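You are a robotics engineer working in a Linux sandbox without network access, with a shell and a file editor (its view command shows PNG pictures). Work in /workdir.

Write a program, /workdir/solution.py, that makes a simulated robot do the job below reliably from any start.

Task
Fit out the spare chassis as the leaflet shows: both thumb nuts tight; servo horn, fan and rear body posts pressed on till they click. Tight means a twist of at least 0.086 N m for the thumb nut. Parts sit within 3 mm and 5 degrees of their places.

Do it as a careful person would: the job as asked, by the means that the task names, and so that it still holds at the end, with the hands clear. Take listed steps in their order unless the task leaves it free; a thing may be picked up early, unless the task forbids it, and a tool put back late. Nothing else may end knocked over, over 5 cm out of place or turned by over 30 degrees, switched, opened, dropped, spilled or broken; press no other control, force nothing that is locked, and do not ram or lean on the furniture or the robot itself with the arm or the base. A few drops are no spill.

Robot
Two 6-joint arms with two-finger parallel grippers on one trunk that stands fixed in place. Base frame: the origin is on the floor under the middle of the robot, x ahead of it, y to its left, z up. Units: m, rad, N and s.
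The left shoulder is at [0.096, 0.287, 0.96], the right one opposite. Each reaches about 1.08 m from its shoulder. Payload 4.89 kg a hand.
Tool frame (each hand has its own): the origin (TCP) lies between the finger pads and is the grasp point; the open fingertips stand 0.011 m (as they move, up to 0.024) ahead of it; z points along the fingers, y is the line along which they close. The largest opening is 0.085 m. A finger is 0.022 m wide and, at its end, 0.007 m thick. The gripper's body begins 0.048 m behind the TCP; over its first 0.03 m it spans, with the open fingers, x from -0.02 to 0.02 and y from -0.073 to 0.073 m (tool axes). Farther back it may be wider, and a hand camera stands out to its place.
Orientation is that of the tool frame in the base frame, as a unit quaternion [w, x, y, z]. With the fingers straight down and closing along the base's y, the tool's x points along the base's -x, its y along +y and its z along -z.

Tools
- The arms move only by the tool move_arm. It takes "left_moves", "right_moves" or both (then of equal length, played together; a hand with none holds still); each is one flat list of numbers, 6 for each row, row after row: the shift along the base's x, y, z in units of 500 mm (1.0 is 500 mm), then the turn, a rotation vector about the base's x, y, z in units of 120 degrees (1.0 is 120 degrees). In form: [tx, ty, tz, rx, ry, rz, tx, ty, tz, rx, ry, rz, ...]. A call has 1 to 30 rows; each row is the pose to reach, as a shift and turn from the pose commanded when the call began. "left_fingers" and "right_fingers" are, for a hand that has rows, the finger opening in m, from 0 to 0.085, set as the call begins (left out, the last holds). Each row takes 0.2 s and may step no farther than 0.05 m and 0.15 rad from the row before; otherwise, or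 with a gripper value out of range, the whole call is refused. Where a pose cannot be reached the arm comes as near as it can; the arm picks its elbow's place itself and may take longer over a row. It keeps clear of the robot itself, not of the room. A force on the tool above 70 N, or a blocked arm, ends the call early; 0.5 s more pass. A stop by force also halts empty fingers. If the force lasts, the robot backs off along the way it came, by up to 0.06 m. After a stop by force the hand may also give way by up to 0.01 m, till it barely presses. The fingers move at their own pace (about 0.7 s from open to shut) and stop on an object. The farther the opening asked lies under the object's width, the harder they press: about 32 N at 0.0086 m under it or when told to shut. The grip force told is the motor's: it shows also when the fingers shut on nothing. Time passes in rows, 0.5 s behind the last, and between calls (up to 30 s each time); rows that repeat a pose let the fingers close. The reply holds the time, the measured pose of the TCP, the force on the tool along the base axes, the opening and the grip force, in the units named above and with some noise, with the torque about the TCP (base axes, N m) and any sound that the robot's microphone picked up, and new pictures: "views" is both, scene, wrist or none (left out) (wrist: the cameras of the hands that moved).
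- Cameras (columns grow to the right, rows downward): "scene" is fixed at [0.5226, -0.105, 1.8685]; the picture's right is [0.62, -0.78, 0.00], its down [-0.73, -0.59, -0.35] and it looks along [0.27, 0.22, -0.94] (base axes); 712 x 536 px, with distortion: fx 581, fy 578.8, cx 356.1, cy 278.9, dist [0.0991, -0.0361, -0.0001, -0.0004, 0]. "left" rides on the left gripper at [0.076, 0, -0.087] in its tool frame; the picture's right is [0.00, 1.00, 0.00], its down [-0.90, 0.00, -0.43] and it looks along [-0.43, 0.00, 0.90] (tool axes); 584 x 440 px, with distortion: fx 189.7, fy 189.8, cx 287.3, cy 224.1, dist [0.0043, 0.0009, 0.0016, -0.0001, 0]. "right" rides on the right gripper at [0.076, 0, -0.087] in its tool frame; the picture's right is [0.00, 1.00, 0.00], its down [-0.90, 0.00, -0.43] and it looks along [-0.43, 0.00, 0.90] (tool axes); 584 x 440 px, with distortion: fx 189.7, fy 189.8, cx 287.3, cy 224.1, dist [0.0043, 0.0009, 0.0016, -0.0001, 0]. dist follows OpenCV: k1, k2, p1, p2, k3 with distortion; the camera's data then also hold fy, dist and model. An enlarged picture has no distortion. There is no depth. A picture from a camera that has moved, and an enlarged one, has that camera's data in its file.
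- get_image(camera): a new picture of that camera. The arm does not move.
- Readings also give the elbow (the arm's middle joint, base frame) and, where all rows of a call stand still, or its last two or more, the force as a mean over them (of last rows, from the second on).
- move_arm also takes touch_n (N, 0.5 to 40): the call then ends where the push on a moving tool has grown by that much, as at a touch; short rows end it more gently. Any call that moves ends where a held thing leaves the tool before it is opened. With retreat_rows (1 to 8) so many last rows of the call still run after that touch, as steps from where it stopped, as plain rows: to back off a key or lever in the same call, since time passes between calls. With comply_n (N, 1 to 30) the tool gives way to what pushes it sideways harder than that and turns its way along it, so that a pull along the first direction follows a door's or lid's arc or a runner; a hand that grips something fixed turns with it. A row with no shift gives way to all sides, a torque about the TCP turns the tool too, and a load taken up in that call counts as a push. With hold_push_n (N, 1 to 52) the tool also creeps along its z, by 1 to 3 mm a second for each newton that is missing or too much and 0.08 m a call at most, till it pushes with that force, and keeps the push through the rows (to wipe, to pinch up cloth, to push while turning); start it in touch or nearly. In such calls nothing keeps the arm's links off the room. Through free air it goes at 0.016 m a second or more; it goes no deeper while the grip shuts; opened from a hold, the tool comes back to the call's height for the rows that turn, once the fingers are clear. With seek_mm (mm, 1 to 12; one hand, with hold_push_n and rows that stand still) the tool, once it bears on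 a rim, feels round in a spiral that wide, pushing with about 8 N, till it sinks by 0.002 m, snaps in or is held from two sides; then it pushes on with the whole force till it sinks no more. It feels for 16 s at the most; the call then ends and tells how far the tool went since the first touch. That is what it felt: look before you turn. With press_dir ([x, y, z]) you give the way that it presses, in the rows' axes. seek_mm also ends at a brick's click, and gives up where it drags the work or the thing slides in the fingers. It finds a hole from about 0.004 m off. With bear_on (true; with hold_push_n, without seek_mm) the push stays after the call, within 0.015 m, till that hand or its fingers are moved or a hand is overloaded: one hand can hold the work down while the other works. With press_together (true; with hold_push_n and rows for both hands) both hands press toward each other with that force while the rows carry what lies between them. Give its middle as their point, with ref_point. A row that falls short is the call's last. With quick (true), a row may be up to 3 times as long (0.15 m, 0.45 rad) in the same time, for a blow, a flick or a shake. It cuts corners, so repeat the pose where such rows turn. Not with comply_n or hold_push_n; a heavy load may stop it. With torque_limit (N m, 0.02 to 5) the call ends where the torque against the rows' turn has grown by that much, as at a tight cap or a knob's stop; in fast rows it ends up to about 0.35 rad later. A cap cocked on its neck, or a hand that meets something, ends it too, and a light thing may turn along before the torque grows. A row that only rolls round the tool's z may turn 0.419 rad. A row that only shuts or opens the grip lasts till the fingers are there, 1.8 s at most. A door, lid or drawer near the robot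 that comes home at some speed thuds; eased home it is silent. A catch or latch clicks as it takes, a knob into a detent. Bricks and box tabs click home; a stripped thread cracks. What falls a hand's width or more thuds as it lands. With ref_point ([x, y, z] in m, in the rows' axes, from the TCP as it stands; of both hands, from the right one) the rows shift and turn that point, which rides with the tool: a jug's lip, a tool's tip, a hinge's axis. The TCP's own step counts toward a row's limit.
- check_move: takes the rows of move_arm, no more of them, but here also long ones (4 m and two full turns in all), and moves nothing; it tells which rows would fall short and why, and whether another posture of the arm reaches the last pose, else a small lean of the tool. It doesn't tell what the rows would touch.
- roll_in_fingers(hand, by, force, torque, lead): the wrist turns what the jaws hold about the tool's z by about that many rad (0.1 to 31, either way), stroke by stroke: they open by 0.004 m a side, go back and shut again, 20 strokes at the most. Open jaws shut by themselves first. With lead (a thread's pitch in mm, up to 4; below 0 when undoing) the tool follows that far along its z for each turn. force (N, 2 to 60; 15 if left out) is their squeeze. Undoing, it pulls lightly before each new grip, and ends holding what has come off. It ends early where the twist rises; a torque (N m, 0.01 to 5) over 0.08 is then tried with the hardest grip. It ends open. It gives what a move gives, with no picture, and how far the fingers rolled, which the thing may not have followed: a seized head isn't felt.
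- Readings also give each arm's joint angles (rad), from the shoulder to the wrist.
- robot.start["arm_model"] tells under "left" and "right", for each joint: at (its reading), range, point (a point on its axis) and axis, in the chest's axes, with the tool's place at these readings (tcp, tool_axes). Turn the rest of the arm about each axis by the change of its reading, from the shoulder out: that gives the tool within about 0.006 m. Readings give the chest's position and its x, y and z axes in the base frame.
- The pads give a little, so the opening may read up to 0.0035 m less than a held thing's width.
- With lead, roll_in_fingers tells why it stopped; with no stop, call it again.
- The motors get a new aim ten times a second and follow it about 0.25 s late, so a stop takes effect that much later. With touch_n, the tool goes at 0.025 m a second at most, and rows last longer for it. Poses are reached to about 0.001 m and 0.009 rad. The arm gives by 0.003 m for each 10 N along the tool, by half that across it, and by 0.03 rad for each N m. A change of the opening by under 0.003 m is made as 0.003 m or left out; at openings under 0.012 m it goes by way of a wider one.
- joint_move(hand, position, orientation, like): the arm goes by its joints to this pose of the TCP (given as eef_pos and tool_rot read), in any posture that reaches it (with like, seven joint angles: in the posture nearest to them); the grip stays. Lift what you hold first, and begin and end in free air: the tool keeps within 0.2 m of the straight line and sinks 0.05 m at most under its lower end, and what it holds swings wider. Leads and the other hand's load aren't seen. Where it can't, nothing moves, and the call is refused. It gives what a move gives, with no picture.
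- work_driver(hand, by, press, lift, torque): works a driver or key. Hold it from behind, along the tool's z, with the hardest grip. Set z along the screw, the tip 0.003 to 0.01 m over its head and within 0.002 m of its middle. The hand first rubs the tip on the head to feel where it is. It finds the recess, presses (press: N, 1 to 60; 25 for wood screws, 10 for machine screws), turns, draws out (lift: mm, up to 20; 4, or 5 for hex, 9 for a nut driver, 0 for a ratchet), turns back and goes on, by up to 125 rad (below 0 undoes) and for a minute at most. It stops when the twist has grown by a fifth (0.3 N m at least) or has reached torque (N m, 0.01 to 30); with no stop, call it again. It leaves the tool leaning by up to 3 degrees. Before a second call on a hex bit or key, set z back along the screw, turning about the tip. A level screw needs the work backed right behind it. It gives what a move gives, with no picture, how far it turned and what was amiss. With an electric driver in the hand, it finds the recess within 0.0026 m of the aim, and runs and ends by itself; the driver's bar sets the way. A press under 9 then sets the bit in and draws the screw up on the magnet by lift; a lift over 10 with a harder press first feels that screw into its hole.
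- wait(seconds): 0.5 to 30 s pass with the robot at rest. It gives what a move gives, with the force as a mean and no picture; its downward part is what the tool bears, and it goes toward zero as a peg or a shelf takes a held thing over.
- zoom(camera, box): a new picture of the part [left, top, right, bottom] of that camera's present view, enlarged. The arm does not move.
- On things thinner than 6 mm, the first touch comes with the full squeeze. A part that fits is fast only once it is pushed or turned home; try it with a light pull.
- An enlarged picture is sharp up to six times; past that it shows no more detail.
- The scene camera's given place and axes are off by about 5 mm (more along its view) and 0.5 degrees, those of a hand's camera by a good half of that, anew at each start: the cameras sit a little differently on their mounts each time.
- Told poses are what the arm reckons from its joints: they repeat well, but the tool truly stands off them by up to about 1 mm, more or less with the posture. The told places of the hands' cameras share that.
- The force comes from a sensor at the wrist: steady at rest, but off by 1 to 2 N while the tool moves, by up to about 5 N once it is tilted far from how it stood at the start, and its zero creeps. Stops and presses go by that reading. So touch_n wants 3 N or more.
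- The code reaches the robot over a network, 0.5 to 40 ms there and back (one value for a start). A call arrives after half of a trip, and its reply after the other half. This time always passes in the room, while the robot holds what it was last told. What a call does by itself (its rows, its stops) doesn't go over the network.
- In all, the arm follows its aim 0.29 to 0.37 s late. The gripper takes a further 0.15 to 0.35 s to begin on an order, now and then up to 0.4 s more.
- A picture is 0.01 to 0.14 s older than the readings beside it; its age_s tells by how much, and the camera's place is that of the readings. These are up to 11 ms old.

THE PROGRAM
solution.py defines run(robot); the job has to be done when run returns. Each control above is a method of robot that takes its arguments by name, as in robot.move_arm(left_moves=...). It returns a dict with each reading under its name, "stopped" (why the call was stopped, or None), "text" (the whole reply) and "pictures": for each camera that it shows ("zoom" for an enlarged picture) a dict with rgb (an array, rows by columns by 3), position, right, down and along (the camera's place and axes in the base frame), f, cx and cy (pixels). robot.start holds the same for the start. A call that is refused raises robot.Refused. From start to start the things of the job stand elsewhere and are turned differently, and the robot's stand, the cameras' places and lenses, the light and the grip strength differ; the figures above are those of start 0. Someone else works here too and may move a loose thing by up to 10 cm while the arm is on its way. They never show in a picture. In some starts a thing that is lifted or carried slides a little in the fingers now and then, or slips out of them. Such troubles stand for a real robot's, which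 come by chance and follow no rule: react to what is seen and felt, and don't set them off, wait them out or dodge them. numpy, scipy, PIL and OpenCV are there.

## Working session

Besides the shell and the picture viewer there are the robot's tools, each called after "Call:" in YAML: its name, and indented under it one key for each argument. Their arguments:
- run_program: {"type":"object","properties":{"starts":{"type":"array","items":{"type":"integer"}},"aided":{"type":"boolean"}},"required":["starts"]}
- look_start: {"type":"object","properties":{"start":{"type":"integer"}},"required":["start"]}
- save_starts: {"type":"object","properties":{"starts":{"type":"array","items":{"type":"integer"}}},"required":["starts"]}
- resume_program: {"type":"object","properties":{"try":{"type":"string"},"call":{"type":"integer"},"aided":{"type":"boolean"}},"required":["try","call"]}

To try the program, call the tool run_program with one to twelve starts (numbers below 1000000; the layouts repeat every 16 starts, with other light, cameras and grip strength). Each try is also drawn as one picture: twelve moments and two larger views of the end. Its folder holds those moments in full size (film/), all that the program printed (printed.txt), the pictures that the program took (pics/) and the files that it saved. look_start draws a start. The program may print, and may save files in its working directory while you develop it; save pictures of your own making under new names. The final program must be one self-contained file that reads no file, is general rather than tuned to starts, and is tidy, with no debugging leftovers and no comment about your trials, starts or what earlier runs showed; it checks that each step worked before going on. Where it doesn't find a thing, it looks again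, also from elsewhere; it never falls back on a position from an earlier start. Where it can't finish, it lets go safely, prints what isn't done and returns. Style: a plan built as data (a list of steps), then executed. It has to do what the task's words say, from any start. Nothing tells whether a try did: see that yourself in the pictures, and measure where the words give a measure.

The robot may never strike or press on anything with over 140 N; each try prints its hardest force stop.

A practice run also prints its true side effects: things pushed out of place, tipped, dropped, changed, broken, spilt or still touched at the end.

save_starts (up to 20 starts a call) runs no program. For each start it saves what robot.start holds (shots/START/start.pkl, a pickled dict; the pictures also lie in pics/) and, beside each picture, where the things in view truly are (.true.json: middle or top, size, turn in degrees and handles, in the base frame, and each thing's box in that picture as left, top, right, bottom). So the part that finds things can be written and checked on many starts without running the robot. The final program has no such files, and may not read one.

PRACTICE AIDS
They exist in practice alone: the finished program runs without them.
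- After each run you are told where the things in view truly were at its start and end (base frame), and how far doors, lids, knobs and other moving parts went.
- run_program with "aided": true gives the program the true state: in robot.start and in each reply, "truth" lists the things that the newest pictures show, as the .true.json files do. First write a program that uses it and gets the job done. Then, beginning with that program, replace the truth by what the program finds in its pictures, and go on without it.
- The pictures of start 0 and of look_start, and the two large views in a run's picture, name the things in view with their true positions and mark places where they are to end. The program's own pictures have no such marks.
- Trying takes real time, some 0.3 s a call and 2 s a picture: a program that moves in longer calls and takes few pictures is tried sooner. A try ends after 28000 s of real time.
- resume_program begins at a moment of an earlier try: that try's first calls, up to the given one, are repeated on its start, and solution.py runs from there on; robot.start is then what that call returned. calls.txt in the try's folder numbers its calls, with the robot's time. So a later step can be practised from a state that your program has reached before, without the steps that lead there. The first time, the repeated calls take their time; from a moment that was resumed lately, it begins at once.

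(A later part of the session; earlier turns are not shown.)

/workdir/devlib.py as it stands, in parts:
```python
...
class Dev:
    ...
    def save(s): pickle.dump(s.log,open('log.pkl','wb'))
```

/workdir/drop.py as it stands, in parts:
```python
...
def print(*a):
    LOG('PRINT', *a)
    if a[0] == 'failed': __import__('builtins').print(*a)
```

Call:
run_program:
  starts: [116,117,118,119,120,121,122,123,124,125]

```text
start 116: the program ran to its end; ended at 1135 s after 740 calls; force stops 0; side effects: none; picture: runs/044_start116/film.png
truly, at the start (base frame, m): spare chassis middle [0.748, 0.054, 0.776], turned -96.0 degrees; saddle pack middle [0.627, -0.276, 0.751], turned -91.0 degrees; saddle pack middle [0.892, -0.293, 0.751], turned -136.0 degrees; battery strap middle [0.773, -0.361, 0.746], turned 87.0 degrees; steering servo middle [0.667, 0.344, 0.76], turned -14.0 degrees; radio receiver middle [0.946, 0.221, 0.748], turned 91.0 degrees; speed control middle [0.979, 0.344, 0.75], turned -45.0 degrees; foam bumper middle [0.941, 0.464, 0.751], turned -165.0 degrees; bumper plate middle [0.801, 0.357, 0.75], turned 82.0 degrees; thumb nut middle [0.765, -0.205, 0.751], turned -101.0 degrees; body post middle [0.842, -0.22, 0.779], turned -90.0 degrees; thumb nut middle [0.811, -0.206, 0.751], turned -98.0 degrees; body post middle [0.886, -0.22, 0.779], turned -90.0 degrees; servo horn middle [0.745, 0.31, 0.761], turned -90.0 degrees; cooling fan middle [0.967, 0.093, 0.746], turned -3.0 degrees
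truly, at the end (base frame, m): spare chassis middle [0.747, 0.054, 0.776], turned -96.0 degrees; saddle pack middle [0.702, 0.078, 0.754], turned -96.0 degrees; saddle pack middle [0.695, 0.007, 0.754], turned -96.0 degrees; battery strap middle [0.698, 0.043, 0.771], turned -96.0 degrees; steering servo middle [0.797, 0.099, 0.763], turned -96.0 degrees; radio receiver middle [0.792, 0.049, 0.751], turned -96.0 degrees; speed control middle [0.787, 0.001, 0.753], turned -96.0 degrees; foam bumper middle [0.764, 0.215, 0.754], turned -96.0 degrees; bumper plate middle [0.764, 0.211, 0.771], turned -6.0 degrees; thumb nut middle [0.69, -0.038, 0.774], turned -92.0 degrees; body post middle [0.755, -0.122, 0.805], turned -80.0 degrees; thumb nut middle [0.707, 0.124, 0.774], turned 175.0 degrees; body post middle [0.701, -0.116, 0.805], turned -90.0 degrees; servo horn middle [0.789, 0.11, 0.785], turned -96.0 degrees; cooling fan middle [0.787, 0.001, 0.767], turned -96.0 degrees
At the receiver: the fingers did not close on the receiver.
The chassis is fitted out.

start 117: the program ran to its end; ended at 1251 s after 805 calls; force stops 0; side effects: none; picture: runs/044_start117/film.png
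truly, at the start (base frame, m): spare chassis middle [0.788, 0.293, 0.776], turned -91.0 degrees; saddle pack middle [0.803, -0.118, 0.751], turned -135.0 degrees; saddle pack middle [0.788, -0.229, 0.751], turned -10.0 degrees; battery strap middle [0.842, 0.066, 0.746], turned -174.0 degrees; steering servo middle [0.783, 0.642, 0.76], turned -110.0 degrees; radio receiver middle [0.977, 0.48, 0.748], turned -144.0 degrees; speed control middle [1.002, -0.006, 0.75], turned 59.0 degrees; foam bumper middle [0.986, 0.594, 0.751], turned -141.0 degrees; bumper plate middle [0.959, 0.342, 0.746], turned -169.0 degrees; thumb nut middle [0.759, -0.005, 0.751], turned -87.0 degrees; body post middle [0.842, -0.02, 0.779], turned -90.0 degrees; thumb nut middle [0.811, 0.008, 0.751], turned -91.0 degrees; body post middle [0.886, -0.02, 0.779], turned -90.0 degrees; servo horn middle [0.745, 0.51, 0.761], turned -90.0 degrees; cooling fan middle [0.953, 0.197, 0.746], turned -177.0 degrees
truly, at the end (base frame, m): spare chassis middle [0.786, 0.291, 0.776], turned -92.0 degrees; saddle pack middle [0.74, 0.312, 0.754], turned -92.0 degrees; saddle pack middle [0.738, 0.24, 0.754], turned 89.0 degrees; battery strap middle [0.738, 0.277, 0.771], turned -92.0 degrees; steering servo middle [0.833, 0.34, 0.763], turned -92.0 degrees; radio receiver middle [0.831, 0.29, 0.751], turned -92.0 degrees; speed control middle [0.83, 0.242, 0.753], turned 88.0 degrees; foam bumper middle [0.791, 0.454, 0.754], turned -92.0 degrees; bumper plate middle [0.79, 0.449, 0.771], turned 178.0 degrees; thumb nut middle [0.737, 0.196, 0.774], turned 155.0 degrees; body post middle [0.754, 0.118, 0.805], turned -83.0 degrees; thumb nut middle [0.741, 0.358, 0.774], turned -133.0 degrees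; body post middle [0.808, 0.117, 0.805], turned -76.0 degrees; servo horn middle [0.824, 0.351, 0.785], turned -95.0 degrees; cooling fan middle [0.83, 0.242, 0.767], turned 179.0 degrees
The chassis is fitted out.

start 118: the program ran to its end; ended at 1208 s after 762 calls; force stops 0; side effects: none; picture: runs/044_start118/film.png
truly, at the start (base frame, m): spare chassis middle [0.665, 0.255, 0.776], turned -81.0 degrees; saddle pack middle [0.891, -0.097, 0.751], turned 157.0 degrees; saddle pack middle [0.659, -0.052, 0.751], turned -43.0 degrees; battery strap middle [0.96, -0.196, 0.746], turned -154.0 degrees; steering servo middle [0.975, 0.479, 0.76], turned -141.0 degrees; radio receiver middle [0.855, 0.343, 0.748], turned 80.0 degrees; speed control middle [0.888, 0.283, 0.75], turned -118.0 degrees; foam bumper middle [0.939, 0.694, 0.751], turned -23.0 degrees; bumper plate middle [0.941, 0.395, 0.746], turned 159.0 degrees; thumb nut middle [0.754, -0.02, 0.76], turned -90.0 degrees; body post middle [0.842, -0.02, 0.779], turned -90.0 degrees; thumb nut middle [0.787, 0.012, 0.751], turned -92.0 degrees; body post middle [0.886, -0.02, 0.779], turned -90.0 degrees; servo horn middle [0.745, 0.51, 0.761], turned -90.0 degrees; cooling fan middle [1.024, -0.001, 0.746], turned -99.0 degrees
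truly, at the end (base frame, m): spare chassis middle [0.663, 0.254, 0.776], turned -81.0 degrees; saddle pack middle [0.625, 0.196, 0.754], turned -81.0 degrees; saddle pack middle [0.614, 0.266, 0.754], turned -81.0 degrees; battery strap middle [0.619, 0.231, 0.772], turned -81.0 degrees; steering servo middle [0.701, 0.31, 0.763], turned -81.0 degrees; radio receiver middle [0.708, 0.26, 0.751], turned -81.0 degrees; speed control middle [0.716, 0.213, 0.753], turned 99.0 degrees; foam bumper middle [0.639, 0.415, 0.754], turned -82.0 degrees; bumper plate middle [0.64, 0.41, 0.771], turned -171.0 degrees; thumb nut middle [0.632, 0.151, 0.774], turned -102.0 degrees; body post middle [0.663, 0.078, 0.805], turned -79.0 degrees; thumb nut middle [0.607, 0.311, 0.774], turned 34.0 degrees; body post middle [0.717, 0.086, 0.805], turned -82.0 degrees; servo horn middle [0.69, 0.319, 0.785], turned -82.0 degrees; cooling fan middle [0.716, 0.213, 0.767], turned 98.0 degrees
At the battery strap: the battery strap is no longer where it was.
The chassis is fitted out.

start 119: the program ran to its end; ended at 1305 s after 807 calls; force stops 0; side effects: none; picture: runs/044_start119/film.png
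truly, at the start (base frame, m): spare chassis middle [0.746, 0.267, 0.776], turned 86.0 degrees; saddle pack middle [0.845, -0.214, 0.751], turned 88.0 degrees; saddle pack middle [0.923, -0.1, 0.751], turned -40.0 degrees; battery strap middle [0.717, -0.129, 0.746], turned -70.0 degrees; steering servo middle [0.643, 0.563, 0.76], turned -156.0 degrees; radio receiver middle [0.944, 0.315, 0.748], turned 178.0 degrees; speed control middle [0.9, 0.459, 0.75], turned -109.0 degrees; foam bumper middle [1.045, 0.511, 0.751], turned 132.0 degrees; bumper plate middle [0.795, 0.7, 0.746], turned -74.0 degrees; thumb nut middle [0.754, -0.02, 0.76], turned -90.0 degrees; body post middle [0.842, -0.02, 0.779], turned -90.0 degrees; thumb nut middle [0.806, 0.0, 0.751], turned -86.0 degrees; body post middle [0.886, -0.02, 0.779], turned -90.0 degrees; servo horn middle [0.745, 0.51, 0.761], turned -90.0 degrees; cooling fan middle [0.891, 0.137, 0.746], turned -110.0 degrees
truly, at the end (base frame, m): spare chassis middle [0.746, 0.266, 0.776], turned 86.0 degrees; saddle pack middle [0.791, 0.243, 0.754], turned 86.0 degrees; saddle pack middle [0.796, 0.314, 0.754], turned 86.0 degrees; battery strap middle [0.793, 0.278, 0.771], turned 85.0 degrees; steering servo middle [0.697, 0.22, 0.763], turned 86.0 degrees; radio receiver middle [0.701, 0.271, 0.751], turned -94.0 degrees; speed control middle [0.704, 0.318, 0.753], turned -94.0 degrees; foam bumper middle [0.733, 0.104, 0.754], turned 86.0 degrees; bumper plate middle [0.734, 0.109, 0.771], turned 176.0 degrees; thumb nut middle [0.799, 0.36, 0.774], turned -120.0 degrees; body post middle [0.785, 0.438, 0.805], turned -60.0 degrees; thumb nut middle [0.787, 0.198, 0.774], turned 81.0 degrees; body post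 middle [0.732, 0.442, 0.805], turned -45.0 degrees; servo horn middle [0.705, 0.209, 0.785], turned 86.0 degrees; cooling fan middle [0.704, 0.318, 0.767], turned -94.0 degrees
The chassis is fitted out.

start 120: the program ran to its end; ended at 1174 s after 772 calls; force stops 0; side effects: none; picture: runs/044_start120/film.png
truly, at the start (base frame, m): spare chassis middle [0.725, 0.067, 0.776], turned -94.0 degrees; saddle pack middle [0.742, -0.365, 0.751], turned 8.0 degrees; saddle pack middle [0.879, -0.045, 0.751], turned 108.0 degrees; battery strap middle [0.717, -0.177, 0.756], turned -177.0 degrees; steering servo middle [0.858, 0.415, 0.76], turned 144.0 degrees; radio receiver middle [1.005, 0.249, 0.748], turned 75.0 degrees; speed control middle [0.913, 0.098, 0.75], turned 145.0 degrees; foam bumper middle [0.782, 0.455, 0.751], turned -174.0 degrees; bumper plate middle [0.945, 0.488, 0.746], turned -84.0 degrees; thumb nut middle [0.754, -0.22, 0.76], turned -90.0 degrees; body post middle [0.842, -0.22, 0.779], turned -90.0 degrees; thumb nut middle [0.809, -0.216, 0.755], turned -86.0 degrees; body post middle [0.886, -0.22, 0.779], turned -90.0 degrees; servo horn middle [0.745, 0.31, 0.761], turned -90.0 degrees; cooling fan middle [0.902, -0.306, 0.746], turned 84.0 degrees
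truly, at the end (base frame, m): spare chassis middle [0.723, 0.066, 0.776], turned -94.0 degrees; saddle pack middle [0.673, 0.018, 0.754], turned 86.0 degrees; saddle pack middle [0.678, 0.089, 0.754], turned -94.0 degrees; battery strap middle [0.675, 0.054, 0.771], turned -94.0 degrees; steering servo middle [0.772, 0.112, 0.763], turned -94.0 degrees; radio receiver middle [0.768, 0.062, 0.751], turned -94.0 degrees; speed control middle [0.765, 0.014, 0.753], turned 86.0 degrees; foam bumper middle [0.735, 0.228, 0.754], turned -94.0 degrees; bumper plate middle [0.735, 0.223, 0.771], turned 176.0 degrees; thumb nut middle [0.681, 0.134, 0.774], turned 139.0 degrees; body post middle [0.738, -0.11, 0.805], turned -89.0 degrees; thumb nut middle [0.67, -0.028, 0.774], turned -111.0 degrees; body post middle [0.684, -0.106, 0.805], turned -90.0 degrees; servo horn middle [0.764, 0.123, 0.785], turned -95.0 degrees; cooling fan middle [0.765, 0.014, 0.767], turned 176.0 degrees
At the battery strap: the battery strap does not go into its place.
The chassis is fitted out.

start 121: the program ran to its end; ended at 1322 s after 838 calls; force stops 0; side effects: none; picture: runs/044_start121/film.png
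truly, at the start (base frame, m): spare chassis middle [0.811, 0.178, 0.776], turned -92.0 degrees; saddle pack middle [0.82, -0.293, 0.751], turned -58.0 degrees; saddle pack middle [1.046, -0.15, 0.751], turned -47.0 degrees; battery strap middle [0.791, -0.04, 0.748], turned 167.0 degrees; steering servo middle [0.675, 0.503, 0.76], turned 62.0 degrees; radio receiver middle [0.968, 0.159, 0.748], turned -95.0 degrees; speed control middle [0.954, 0.261, 0.75], turned 154.0 degrees; foam bumper middle [0.971, 0.496, 0.751], turned -95.0 degrees; bumper plate middle [0.951, 0.368, 0.746], turned -108.0 degrees; thumb nut middle [0.754, -0.12, 0.76], turned -90.0 degrees; body post middle [0.842, -0.12, 0.779], turned -90.0 degrees; thumb nut middle [0.798, -0.12, 0.76], turned -90.0 degrees; body post middle [0.886, -0.12, 0.779], turned -90.0 degrees; servo horn middle [0.745, 0.41, 0.761], turned -90.0 degrees; cooling fan middle [0.961, 0.027, 0.746], turned 134.0 degrees
truly, at the end (base frame, m): spare chassis middle [0.81, 0.177, 0.776], turned -92.0 degrees; saddle pack middle [0.764, 0.198, 0.754], turned 88.0 degrees; saddle pack middle [0.761, 0.127, 0.754], turned -92.0 degrees; battery strap middle [0.762, 0.163, 0.771], turned 88.0 degrees; steering servo middle [0.856, 0.226, 0.763], turned -91.0 degrees; radio receiver middle [0.854, 0.175, 0.751], turned 88.0 degrees; speed control middle [0.854, 0.128, 0.753], turned 88.0 degrees; foam bumper middle [0.813, 0.34, 0.754], turned -92.0 degrees; bumper plate middle [0.814, 0.335, 0.771], turned 179.0 degrees; thumb nut middle [0.76, 0.082, 0.774], turned -143.0 degrees; body post middle [0.778, 0.004, 0.805], turned -73.0 degrees; thumb nut middle [0.765, 0.244, 0.774], turned 176.0 degrees; body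 post middle [0.832, 0.003, 0.805], turned -92.0 degrees; servo horn middle [0.848, 0.236, 0.785], turned -91.0 degrees; cooling fan middle [0.854, 0.128, 0.767], turned 88.0 degrees
At the battery strap: the battery strap is no longer where it was.
The chassis is fitted out.

start 122: the program ran to its end; ended at 1171 s after 736 calls; force stops 0; side effects: none; picture: runs/044_start122/film.png
truly, at the start (base frame, m): spare chassis middle [0.713, 0.144, 0.776], turned -86.0 degrees; saddle pack middle [0.742, -0.235, 0.751], turned -8.0 degrees; saddle pack middle [0.963, -0.045, 0.751], turned 88.0 degrees; battery strap middle [0.874, 0.062, 0.746], turned 79.0 degrees; steering servo middle [0.923, 0.537, 0.76], turned 45.0 degrees; radio receiver middle [0.657, 0.369, 0.748], turned -65.0 degrees; speed control middle [0.91, 0.23, 0.75], turned 141.0 degrees; foam bumper middle [1.037, 0.463, 0.751], turned -91.0 degrees; bumper plate middle [0.791, 0.509, 0.746], turned -61.0 degrees; thumb nut middle [0.754, -0.17, 0.76], turned -90.0 degrees; body post middle [0.842, -0.17, 0.779], turned -90.0 degrees; thumb nut middle [0.8, -0.147, 0.751], turned -89.0 degrees; body post middle [0.886, -0.17, 0.779], turned -90.0 degrees; servo horn middle [0.745, 0.36, 0.761], turned -90.0 degrees; cooling fan middle [0.958, 0.141, 0.746], turned -4.0 degrees
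truly, at the end (base frame, m): spare chassis middle [0.711, 0.143, 0.776], turned -86.0 degrees; saddle pack middle [0.663, 0.16, 0.754], turned 94.0 degrees; saddle pack middle [0.668, 0.088, 0.754], turned 94.0 degrees; battery strap middle [0.665, 0.125, 0.771], turned 94.0 degrees; steering servo middle [0.753, 0.196, 0.763], turned -86.0 degrees; radio receiver middle [0.756, 0.146, 0.751], turned -86.0 degrees; speed control middle [0.76, 0.098, 0.753], turned 94.0 degrees; foam bumper middle [0.7, 0.306, 0.754], turned -86.0 degrees; bumper plate middle [0.7, 0.301, 0.771], turned 4.0 degrees; thumb nut middle [0.671, 0.043, 0.774], turned -26.0 degrees; body post middle [0.696, -0.032, 0.805], turned -79.0 degrees; thumb nut middle [0.66, 0.205, 0.774], turned 54.0 degrees; body post middle [0.75, -0.028, 0.805], turned -81.0 degrees; servo horn middle [0.744, 0.206, 0.785], turned -86.0 degrees; cooling fan middle [0.76, 0.098, 0.767], turned -86.0 degrees
The chassis is fitted out.

start 123: the program ran to its end; ended at 1259 s after 851 calls; force stops 0; side effects: none; picture: runs/044_start123/film.png
truly, at the start (base frame, m): spare chassis middle [0.75, 0.102, 0.776], turned -95.0 degrees; saddle pack middle [0.687, -0.278, 0.751], turned -140.0 degrees; saddle pack middle [0.853, -0.31, 0.751], turned -178.0 degrees; battery strap middle [0.82, -0.131, 0.762], turned 0.0 degrees; steering servo middle [0.676, 0.591, 0.76], turned -14.0 degrees; radio receiver middle [0.918, 0.507, 0.748], turned 18.0 degrees; speed control middle [0.978, -0.12, 0.75], turned -43.0 degrees; foam bumper middle [0.736, 0.435, 0.751], turned 97.0 degrees; bumper plate middle [0.982, 0.387, 0.746], turned 15.0 degrees; thumb nut middle [0.754,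 -0.17, 0.76], turned -90.0 degrees; body post middle [0.842, -0.17, 0.779], turned -90.0 degrees; thumb nut middle [0.798, -0.17, 0.76], turned -90.0 degrees; body post middle [0.886, -0.17, 0.779], turned -90.0 degrees; servo horn middle [0.745, 0.36, 0.761], turned -90.0 degrees; cooling fan middle [0.899, -0.02, 0.746], turned 177.0 degrees
truly, at the end (base frame, m): spare chassis middle [0.748, 0.101, 0.776], turned -95.0 degrees; saddle pack middle [0.697, 0.053, 0.754], turned -95.0 degrees; saddle pack middle [0.703, 0.125, 0.754], turned -95.0 degrees; battery strap middle [0.7, 0.09, 0.771], turned 84.0 degrees; steering servo middle [0.798, 0.147, 0.763], turned -95.0 degrees; radio receiver middle [0.792, 0.096, 0.751], turned -95.0 degrees; speed control middle [0.789, 0.049, 0.753], turned -95.0 degrees; foam bumper middle [0.763, 0.263, 0.754], turned -95.0 degrees; bumper plate middle [0.763, 0.259, 0.771], turned -6.0 degrees; thumb nut middle [0.693, 0.009, 0.774], turned -59.0 degrees; body post middle [0.759, -0.074, 0.805], turned -82.0 degrees; thumb nut middle [0.708, 0.17, 0.774], turned 93.0 degrees; body post middle [0.705, -0.069, 0.805], turned -69.0 degrees; servo horn middle [0.79, 0.158, 0.785], turned -96.0 degrees; cooling fan middle [0.789, 0.049, 0.767], turned -95.0 degrees
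The chassis is fitted out.

start 124: the program ran to its end; ended at 1147 s after 724 calls; force stops 0; side effects: none; picture: runs/044_start124/film.png
truly, at the start (base frame, m): spare chassis middle [0.722, 0.028, 0.776], turned -72.0 degrees; saddle pack middle [0.663, -0.228, 0.751], turned -74.0 degrees; saddle pack middle [0.946, -0.416, 0.751], turned 37.0 degrees; battery strap middle [0.952, -0.095, 0.746], turned 77.0 degrees; steering servo middle [0.832, 0.382, 0.76], turned -172.0 degrees; radio receiver middle [0.974, 0.347, 0.748], turned -125.0 degrees; speed control middle [0.937, 0.218, 0.75], turned 146.0 degrees; foam bumper middle [0.935, 0.516, 0.751], turned 169.0 degrees; bumper plate middle [0.733, 0.444, 0.746], turned -94.0 degrees; thumb nut middle [0.749, -0.208, 0.751], turned -102.0 degrees; body post middle [0.842, -0.22, 0.779], turned -90.0 degrees; thumb nut middle [0.789, -0.202, 0.751], turned -88.0 degrees; body post middle [0.886, -0.22, 0.779], turned -90.0 degrees; servo horn middle [0.745, 0.31, 0.761], turned -90.0 degrees; cooling fan middle [0.846, -0.277, 0.746], turned 158.0 degrees
truly, at the end (base frame, m): spare chassis middle [0.721, 0.026, 0.776], turned -72.0 degrees; saddle pack middle [0.67, 0.03, 0.754], turned -72.0 degrees; saddle pack middle [0.693, -0.038, 0.754], turned 108.0 degrees; battery strap middle [0.68, -0.004, 0.771], turned 108.0 degrees; steering servo middle [0.749, 0.087, 0.763], turned -72.0 degrees; radio receiver middle [0.764, 0.039, 0.751], turned 108.0 degrees; speed control middle [0.779, -0.007, 0.753], turned 108.0 degrees; foam bumper middle [0.67, 0.18, 0.754], turned -72.0 degrees; bumper plate middle [0.672, 0.176, 0.771], turned -162.0 degrees; thumb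 nut middle [0.706, -0.081, 0.774], turned -173.0 degrees; body post middle [0.8, -0.132, 0.805], turned -78.0 degrees; thumb nut middle [0.656, 0.073, 0.774], turned 141.0 degrees; body post middle [0.748, -0.148, 0.805], turned -82.0 degrees; servo horn middle [0.737, 0.094, 0.785], turned -71.0 degrees; cooling fan middle [0.779, -0.007, 0.767], turned 108.0 degrees
At the front thumb nut: the fingers did not close on the thumb nut.
The chassis is fitted out.

start 125: the program ran to its end; ended at 1125 s after 721 calls; force stops 0; side effects: none; picture: runs/044_start125/film.png
truly, at the start (base frame, m): spare chassis middle [0.711, 0.214, 0.776], turned -88.0 degrees; saddle pack middle [0.963, -0.246, 0.751], turned 53.0 degrees; saddle pack middle [0.872, 0.192, 0.751], turned -162.0 degrees; battery strap middle [0.735, -0.196, 0.746], turned -165.0 degrees; steering servo middle [0.7, 0.535, 0.76], turned -122.0 degrees; radio receiver middle [0.92, 0.448, 0.748], turned 141.0 degrees; speed control middle [0.994, 0.045, 0.75], turned 90.0 degrees; foam bumper middle [0.827, 0.611, 0.751], turned -121.0 degrees; bumper plate middle [0.975, 0.46, 0.746], turned 98.0 degrees; thumb nut middle [0.773, -0.08, 0.751], turned -93.0 degrees; body post middle [0.842, -0.07, 0.779], turned -90.0 degrees; thumb nut middle [0.798, -0.07, 0.76], turned -90.0 degrees; body post middle [0.886, -0.07, 0.779], turned -90.0 degrees; servo horn middle [0.745, 0.46, 0.761], turned -90.0 degrees; cooling fan middle [0.914, 0.112, 0.746], turned 153.0 degrees
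truly, at the end (base frame, m): spare chassis middle [0.709, 0.213, 0.776], turned -87.0 degrees; saddle pack middle [0.662, 0.23, 0.754], turned 93.0 degrees; saddle pack middle [0.665, 0.159, 0.754], turned 93.0 degrees; battery strap middle [0.663, 0.195, 0.771], turned -88.0 degrees; steering servo middle [0.752, 0.265, 0.763], turned -87.0 degrees; radio receiver middle [0.754, 0.214, 0.751], turned 92.0 degrees; speed control middle [0.757, 0.166, 0.753], turned 93.0 degrees; foam bumper middle [0.701, 0.375, 0.754], turned -87.0 degrees; bumper plate middle [0.702, 0.37, 0.771], turned 2.0 degrees; thumb nut middle [0.667, 0.114, 0.774], turned -155.0 degrees; body post middle [0.69, 0.038, 0.805], turned -67.0 degrees; thumb nut middle [0.66, 0.276, 0.774], turned 121.0 degrees; body post middle [0.744, 0.04, 0.805], turned -89.0 degrees; servo horn middle [0.743, 0.274, 0.785], turned -86.0 degrees; cooling fan middle [0.757, 0.166, 0.767], turned 93.0 degrees
The chassis is fitted out.
```

```bash
cd /workdir; cmp solution.py old/solution_044.py && echo same; wc -l solution.py; ls runs | grep '^044'; ls runs/044_start116; for d in runs/044_start*; do echo "== $d"; cat $d/printed.txt | tail -n 25; done
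```

```text
same
2216 solution.py
044_start116
044_start117
044_start118
044_start119
044_start120
044_start121
044_start122
044_start123
044_start124
044_start125
calls.txt
film
film.png
pics
printed.txt
solution.py
== runs/044_start116
At the receiver: the fingers did not close on the receiver.
The chassis is fitted out.
== runs/044_start117
The chassis is fitted out.
== runs/044_start118
At the battery strap: the battery strap is no longer where it was.
The chassis is fitted out.
== runs/044_start119
The chassis is fitted out.
== runs/044_start120
At the battery strap: the battery strap does not go into its place.
The chassis is fitted out.
== runs/044_start121
At the battery strap: the battery strap is no longer where it was.
The chassis is fitted out.
== runs/044_start122
The chassis is fitted out.
== runs/044_start123
The chassis is fitted out.
== runs/044_start124
At the front thumb nut: the fingers did not close on the thumb nut.
The chassis is fitted out.
== runs/044_start125
The chassis is fitted out.
```

View /workdir/runs/044_start120/film.png

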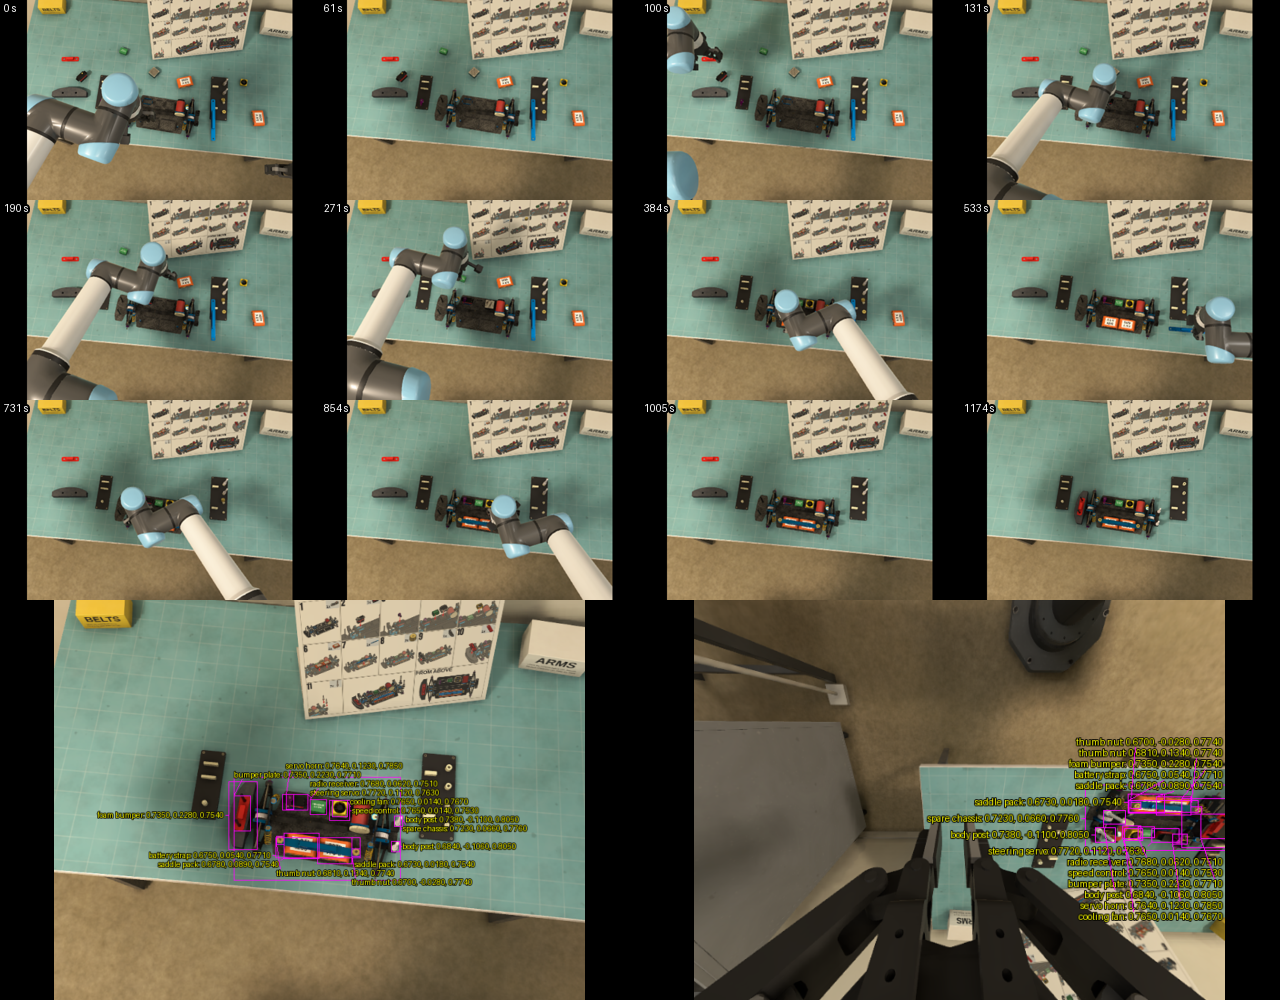

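```bash
cd /workdir; ls runs/044_start116/film; head -c 1500 runs/044_start116/calls.txt; echo; for d in runs/044_start*; do echo "$d calls=$(wc -l < $d/calls.txt) thud=$(grep -ci thud $d/calls.txt) click=$(grep -ci click $d/calls.txt) left=$(grep -ciE 'slip|left the' $d/calls.txt)"; done; ls runs/044_start116/pics | wc -l; ls runs/044_start116/pics | tail -5
```

```text
00_0s.png
01_62s.png
02_105s.png
03_135s.png
04_194s.png
05_281s.png
06_385s.png
07_532s.png
08_732s.png
09_856s.png
10_1005s.png
11_1135s.png
1 2.5 s move_arm
2 4.1 s move_arm
3 5.1 s wait
4 5.1 s zoom
5 6.7 s move_arm
6 7.7 s wait
7 7.7 s zoom
8 9.7 s move_arm
9 11.3 s wait
10 11.3 s zoom
11 14.2 s move_arm
12 16.1 s move_arm
13 17.7 s move_arm
14 18.7 s wait
15 18.7 s zoom
16 20.3 s move_arm
17 21.3 s wait
18 21.3 s zoom
19 23.1 s move_arm
20 24.8 s wait
21 24.8 s zoom
22 28.3 s move_arm
23 29.3 s wait
24 29.3 s zoom
25 62.3 s move_arm
26 66.2 s move_arm
27 67.2 s wait
28 67.2 s zoom
29 68.7 s move_arm
30 69.7 s wait
31 69.7 s zoom
32 72.9 s move_arm
33 73.9 s wait
34 73.9 s zoom
35 75.4 s move_arm
36 76.4 s wait
37 76.5 s zoom
38 80.5 s move_arm
39 81.5 s wait
40 81.5 s zoom
41 84.1 s move_arm
42 85.1 s wait
43 85.1 s zoom
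44 90.5 s move_arm
45 93.5 s move_arm
46 94.5 s wait
47 94.5 s zoom
48 96.1 s move_arm
49 97.1 s wait
50 97.1 s zoom
51 105.2 s move_arm
52 106.2 s wait
53 106.2 s zoom
54 107.0 s move_arm
55 109.0 s move_arm
56 110.6 s move_arm
57 111.6 s wait
58 111.6 s zoom
59 113.1 s move_arm
60 116.7 s move_arm
61 117.7 s wait
62 117.7 s zoom
63 119.4 s move_arm
64 120.4 s wait
65 120.4 s zoom
66 122.5 s move_arm
67 124.7 s move_arm
68 125.4 s move_arm
69 126.8 s move_arm
70 128.2 s move_arm
71 129.2 s wait
72 129.2 s zoom
73 130.6 s move_arm
74 135.1 s move_arm
75 136.1 s wait
76 136.1 s zoom
77 137.5 s move_arm
78 138.5 s wait
79 138.5 s zoom
80 143.3 s move_arm
81 144.3 s wait
82 144.3 s zoom
83 145.2 s move_arm
84 147.2 s move_arm
85 148.6 s move_arm
86 149.6 s wait
87 149.6 s zoom
88 151.1 s move_arm
runs/044_start116 calls=740 thud=0 click=0 left=0
runs/044_start117 calls=805 thud=0 click=0 left=0
runs/044_start118 calls=762 thud=0 click=0 left=0
runs/044_start119 calls=807 thud=0 click=0 left=0
runs/044_start120 calls=772 thud=0 click=0 left=0
runs/044_start121 calls=838 thud=0 click=0 left=0
runs/044_start122 calls=736 thud=0 click=0 left=0
runs/044_start123 calls=851 thud=0 click=0 left=0
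runs/044_start124 calls=724 thud=0 click=0 left=0
runs/044_start125 calls=721 thud=0 click=0 left=0
278
780_zoom.png
783_zoom.json
783_zoom.png
793_zoom.json
793_zoom.png
```

```bash
cd /workdir; python3 - <<'E'
import glob
from PIL import Image, ImageDraw
ims=[]
for d in sorted(glob.glob('runs/044_start*')):
    fs=sorted(glob.glob(d+'/film/*'))
    print(d,[f.split('/')[-1] for f in fs][-4:])
E
```

```text
runs/044_start116 ['08_732s.png', '09_856s.png', '10_1005s.png', '11_1135s.png']
runs/044_start117 ['08_763s.png', '09_942s.png', '10_1107s.png', '11_1251s.png']
runs/044_start118 ['08_725s.png', '09_952s.png', '10_1058s.png', '11_1208s.png']
runs/044_start119 ['08_797s.png', '09_985s.png', '10_1163s.png', '11_1305s.png']
runs/044_start120 ['08_731s.png', '09_854s.png', '10_1005s.png', '11_1174s.png']
runs/044_start121 ['08_801s.png', '09_992s.png', '10_1159s.png', '11_1322s.png']
runs/044_start122 ['08_755s.png', '09_885s.png', '10_1039s.png', '11_1171s.png']
runs/044_start123 ['08_768s.png', '09_946s.png', '10_1111s.png', '11_1259s.png']
runs/044_start124 ['08_694s.png', '09_903s.png', '10_1001s.png', '11_1147s.png']
runs/044_start125 ['08_651s.png', '09_891s.png', '10_988s.png', '11_1125s.png']
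```

```bash
cd /workdir; python3 - <<'E'
import glob
from PIL import Image, ImageDraw
ds=sorted(glob.glob('runs/044_start*'))
for k in range(2):
    sheet=None
    for i,d in enumerate(ds[5*k:5*k+5]):
        im=Image.open(sorted(glob.glob(d+'/film/*'))[-1]).convert('RGB')
        w,h=im.size
        if sheet is None: sheet=Image.new('RGB',(w*2,h*3))
        ImageDraw.Draw(im).text((5,5),d[-3:],fill=(255,255,0))
        sheet.paste(im,((i%2)*w,(i//2)*h))
    sheet.save(f'/tmp/final_ends_{k}.png'); print(sheet.size)
E
```

```text
(1280, 1200)
(1280, 1200)
```

View /tmp/final_ends_0.png

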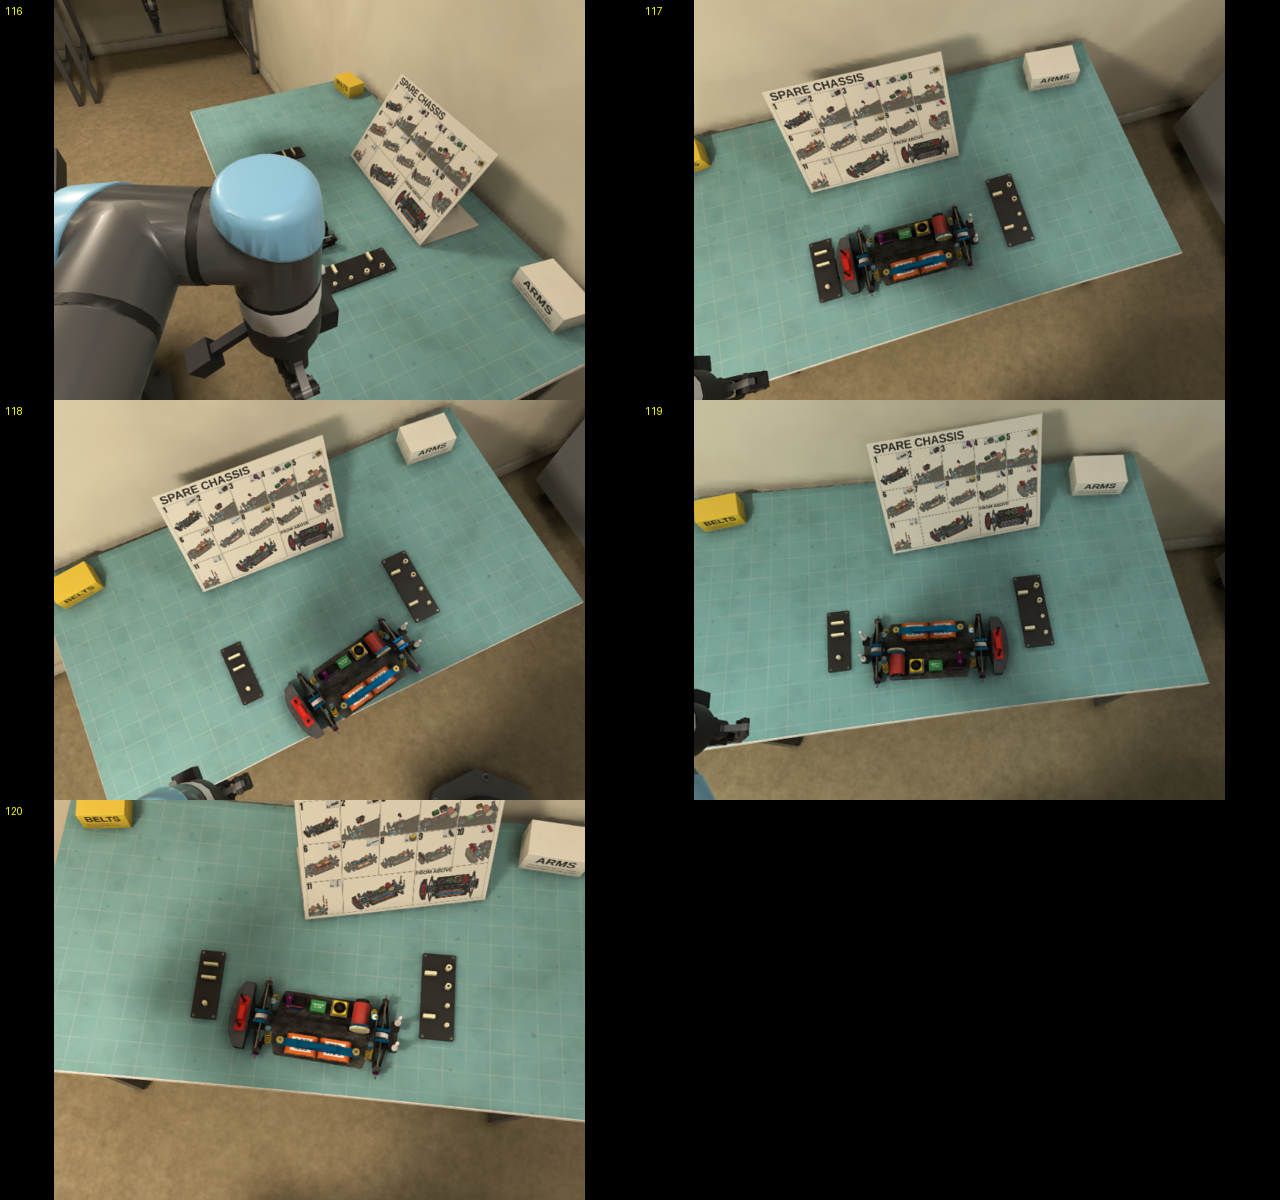

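View /tmp/final_ends_1.png

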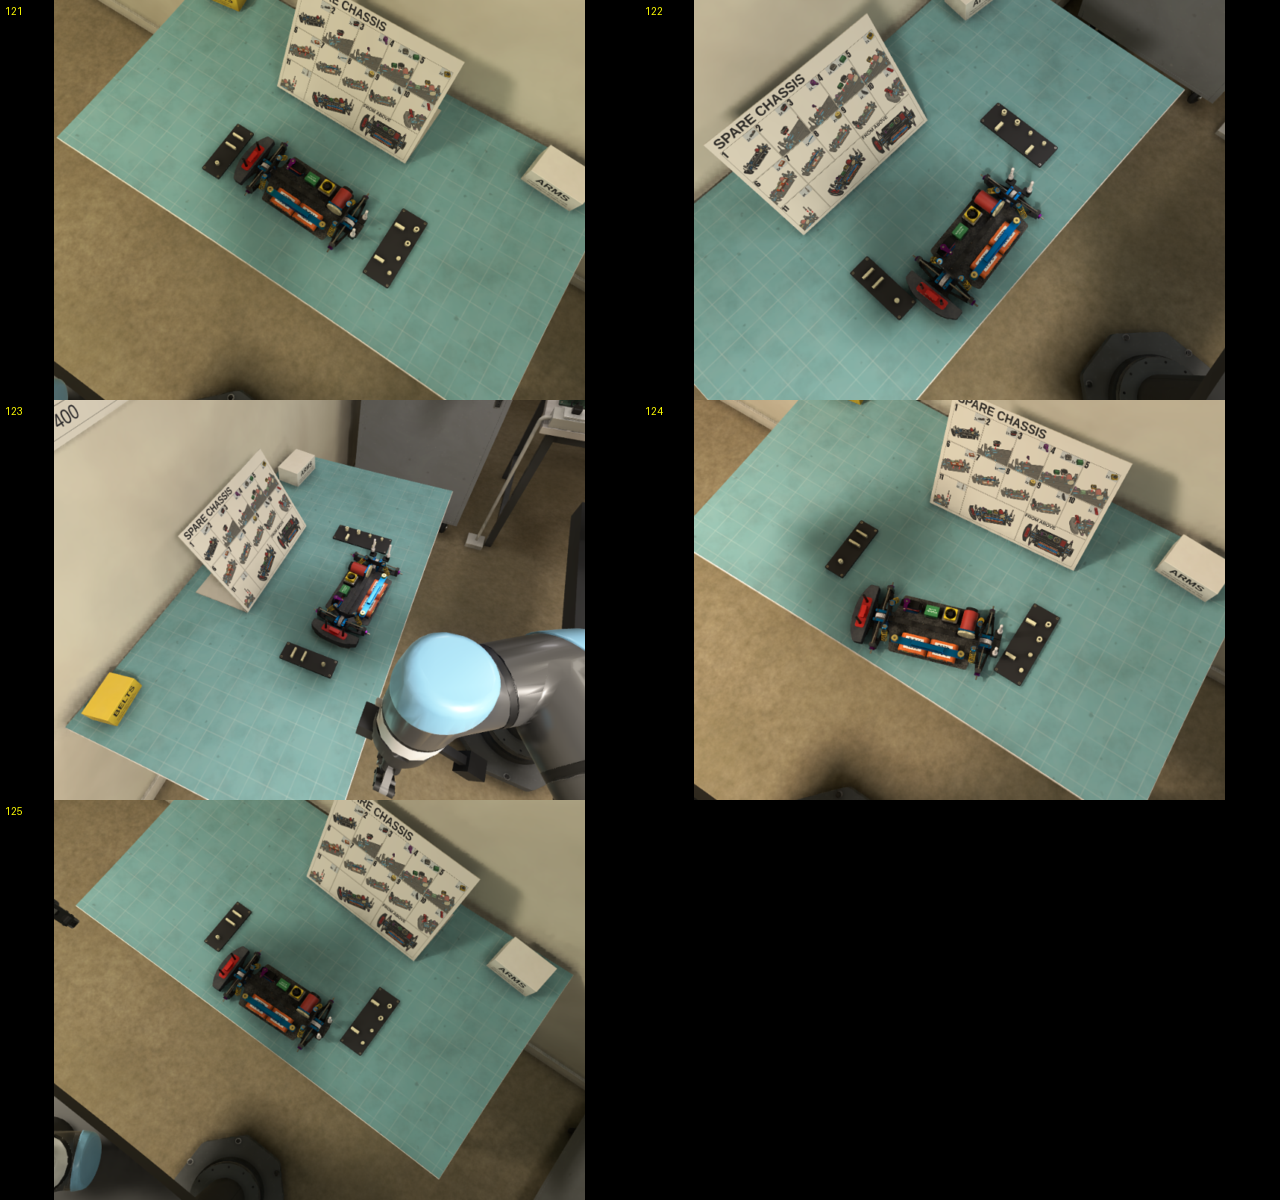

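```bash
cd /workdir; python3 - <<'E'
import glob
from PIL import Image
fs=sorted(glob.glob('runs/044_start116/pics/*.png'))[-4:]
print(fs)
sheet=Image.new('RGB',(1400,1060))
for i,f in enumerate(fs):
    im=Image.open(f).convert('RGB'); im.thumbnail((700,530)); sheet.paste(im,((i%2)*700,(i//2)*530))
sheet.save('/tmp/final_116.png')
E
```

```text
['runs/044_start116/pics/775_zoom.png', 'runs/044_start116/pics/780_zoom.png', 'runs/044_start116/pics/783_zoom.png', 'runs/044_start116/pics/793_zoom.png']
```

View /tmp/final_116.png

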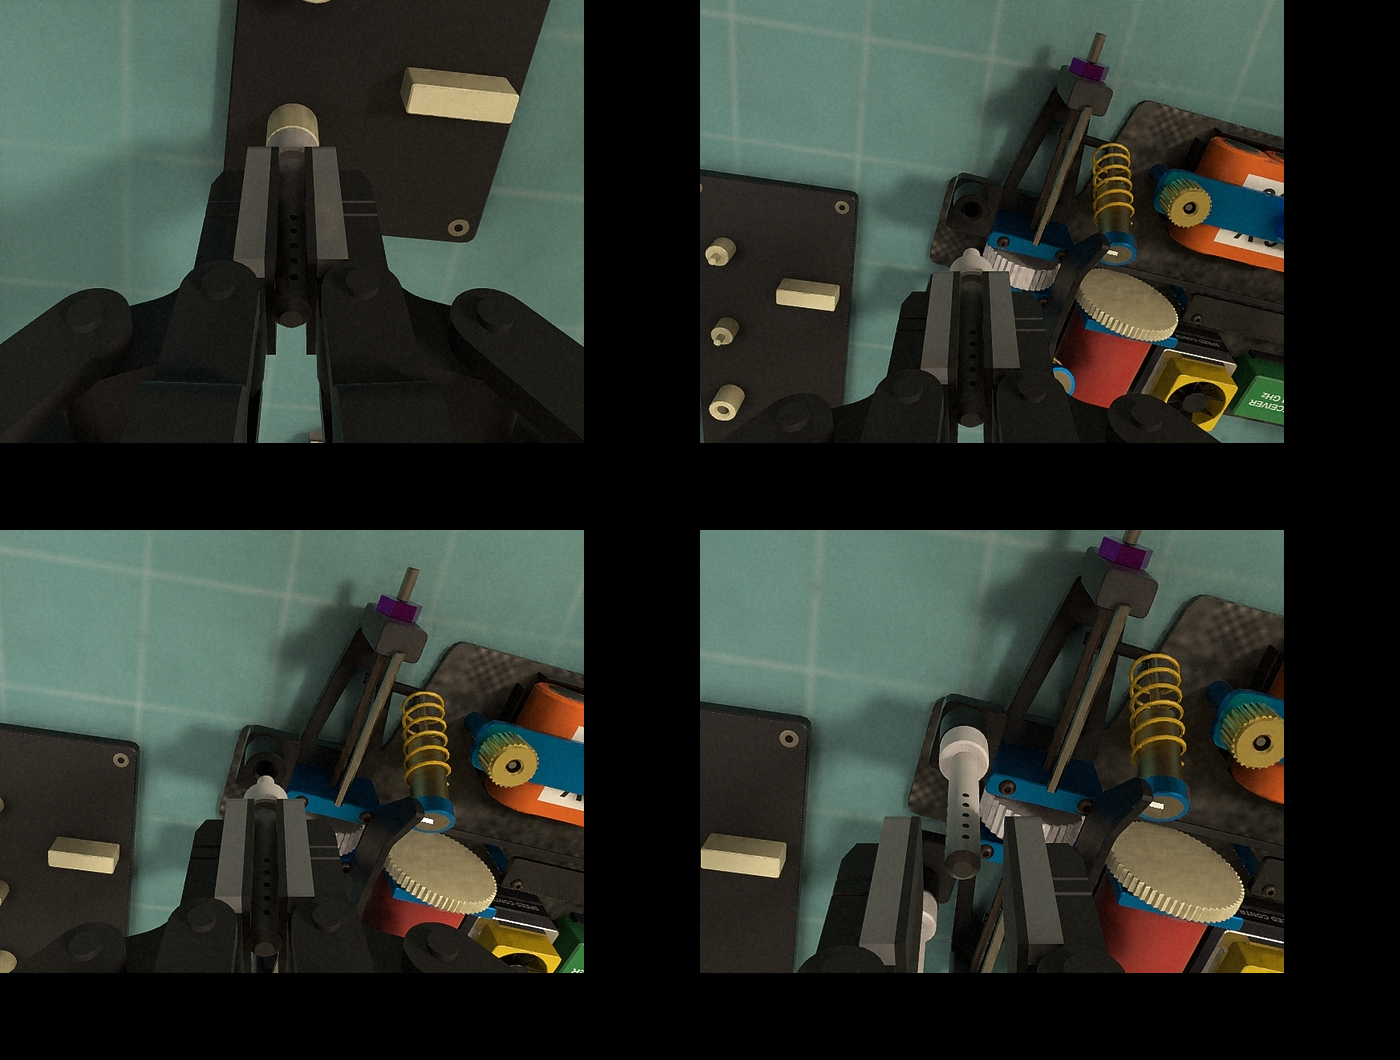

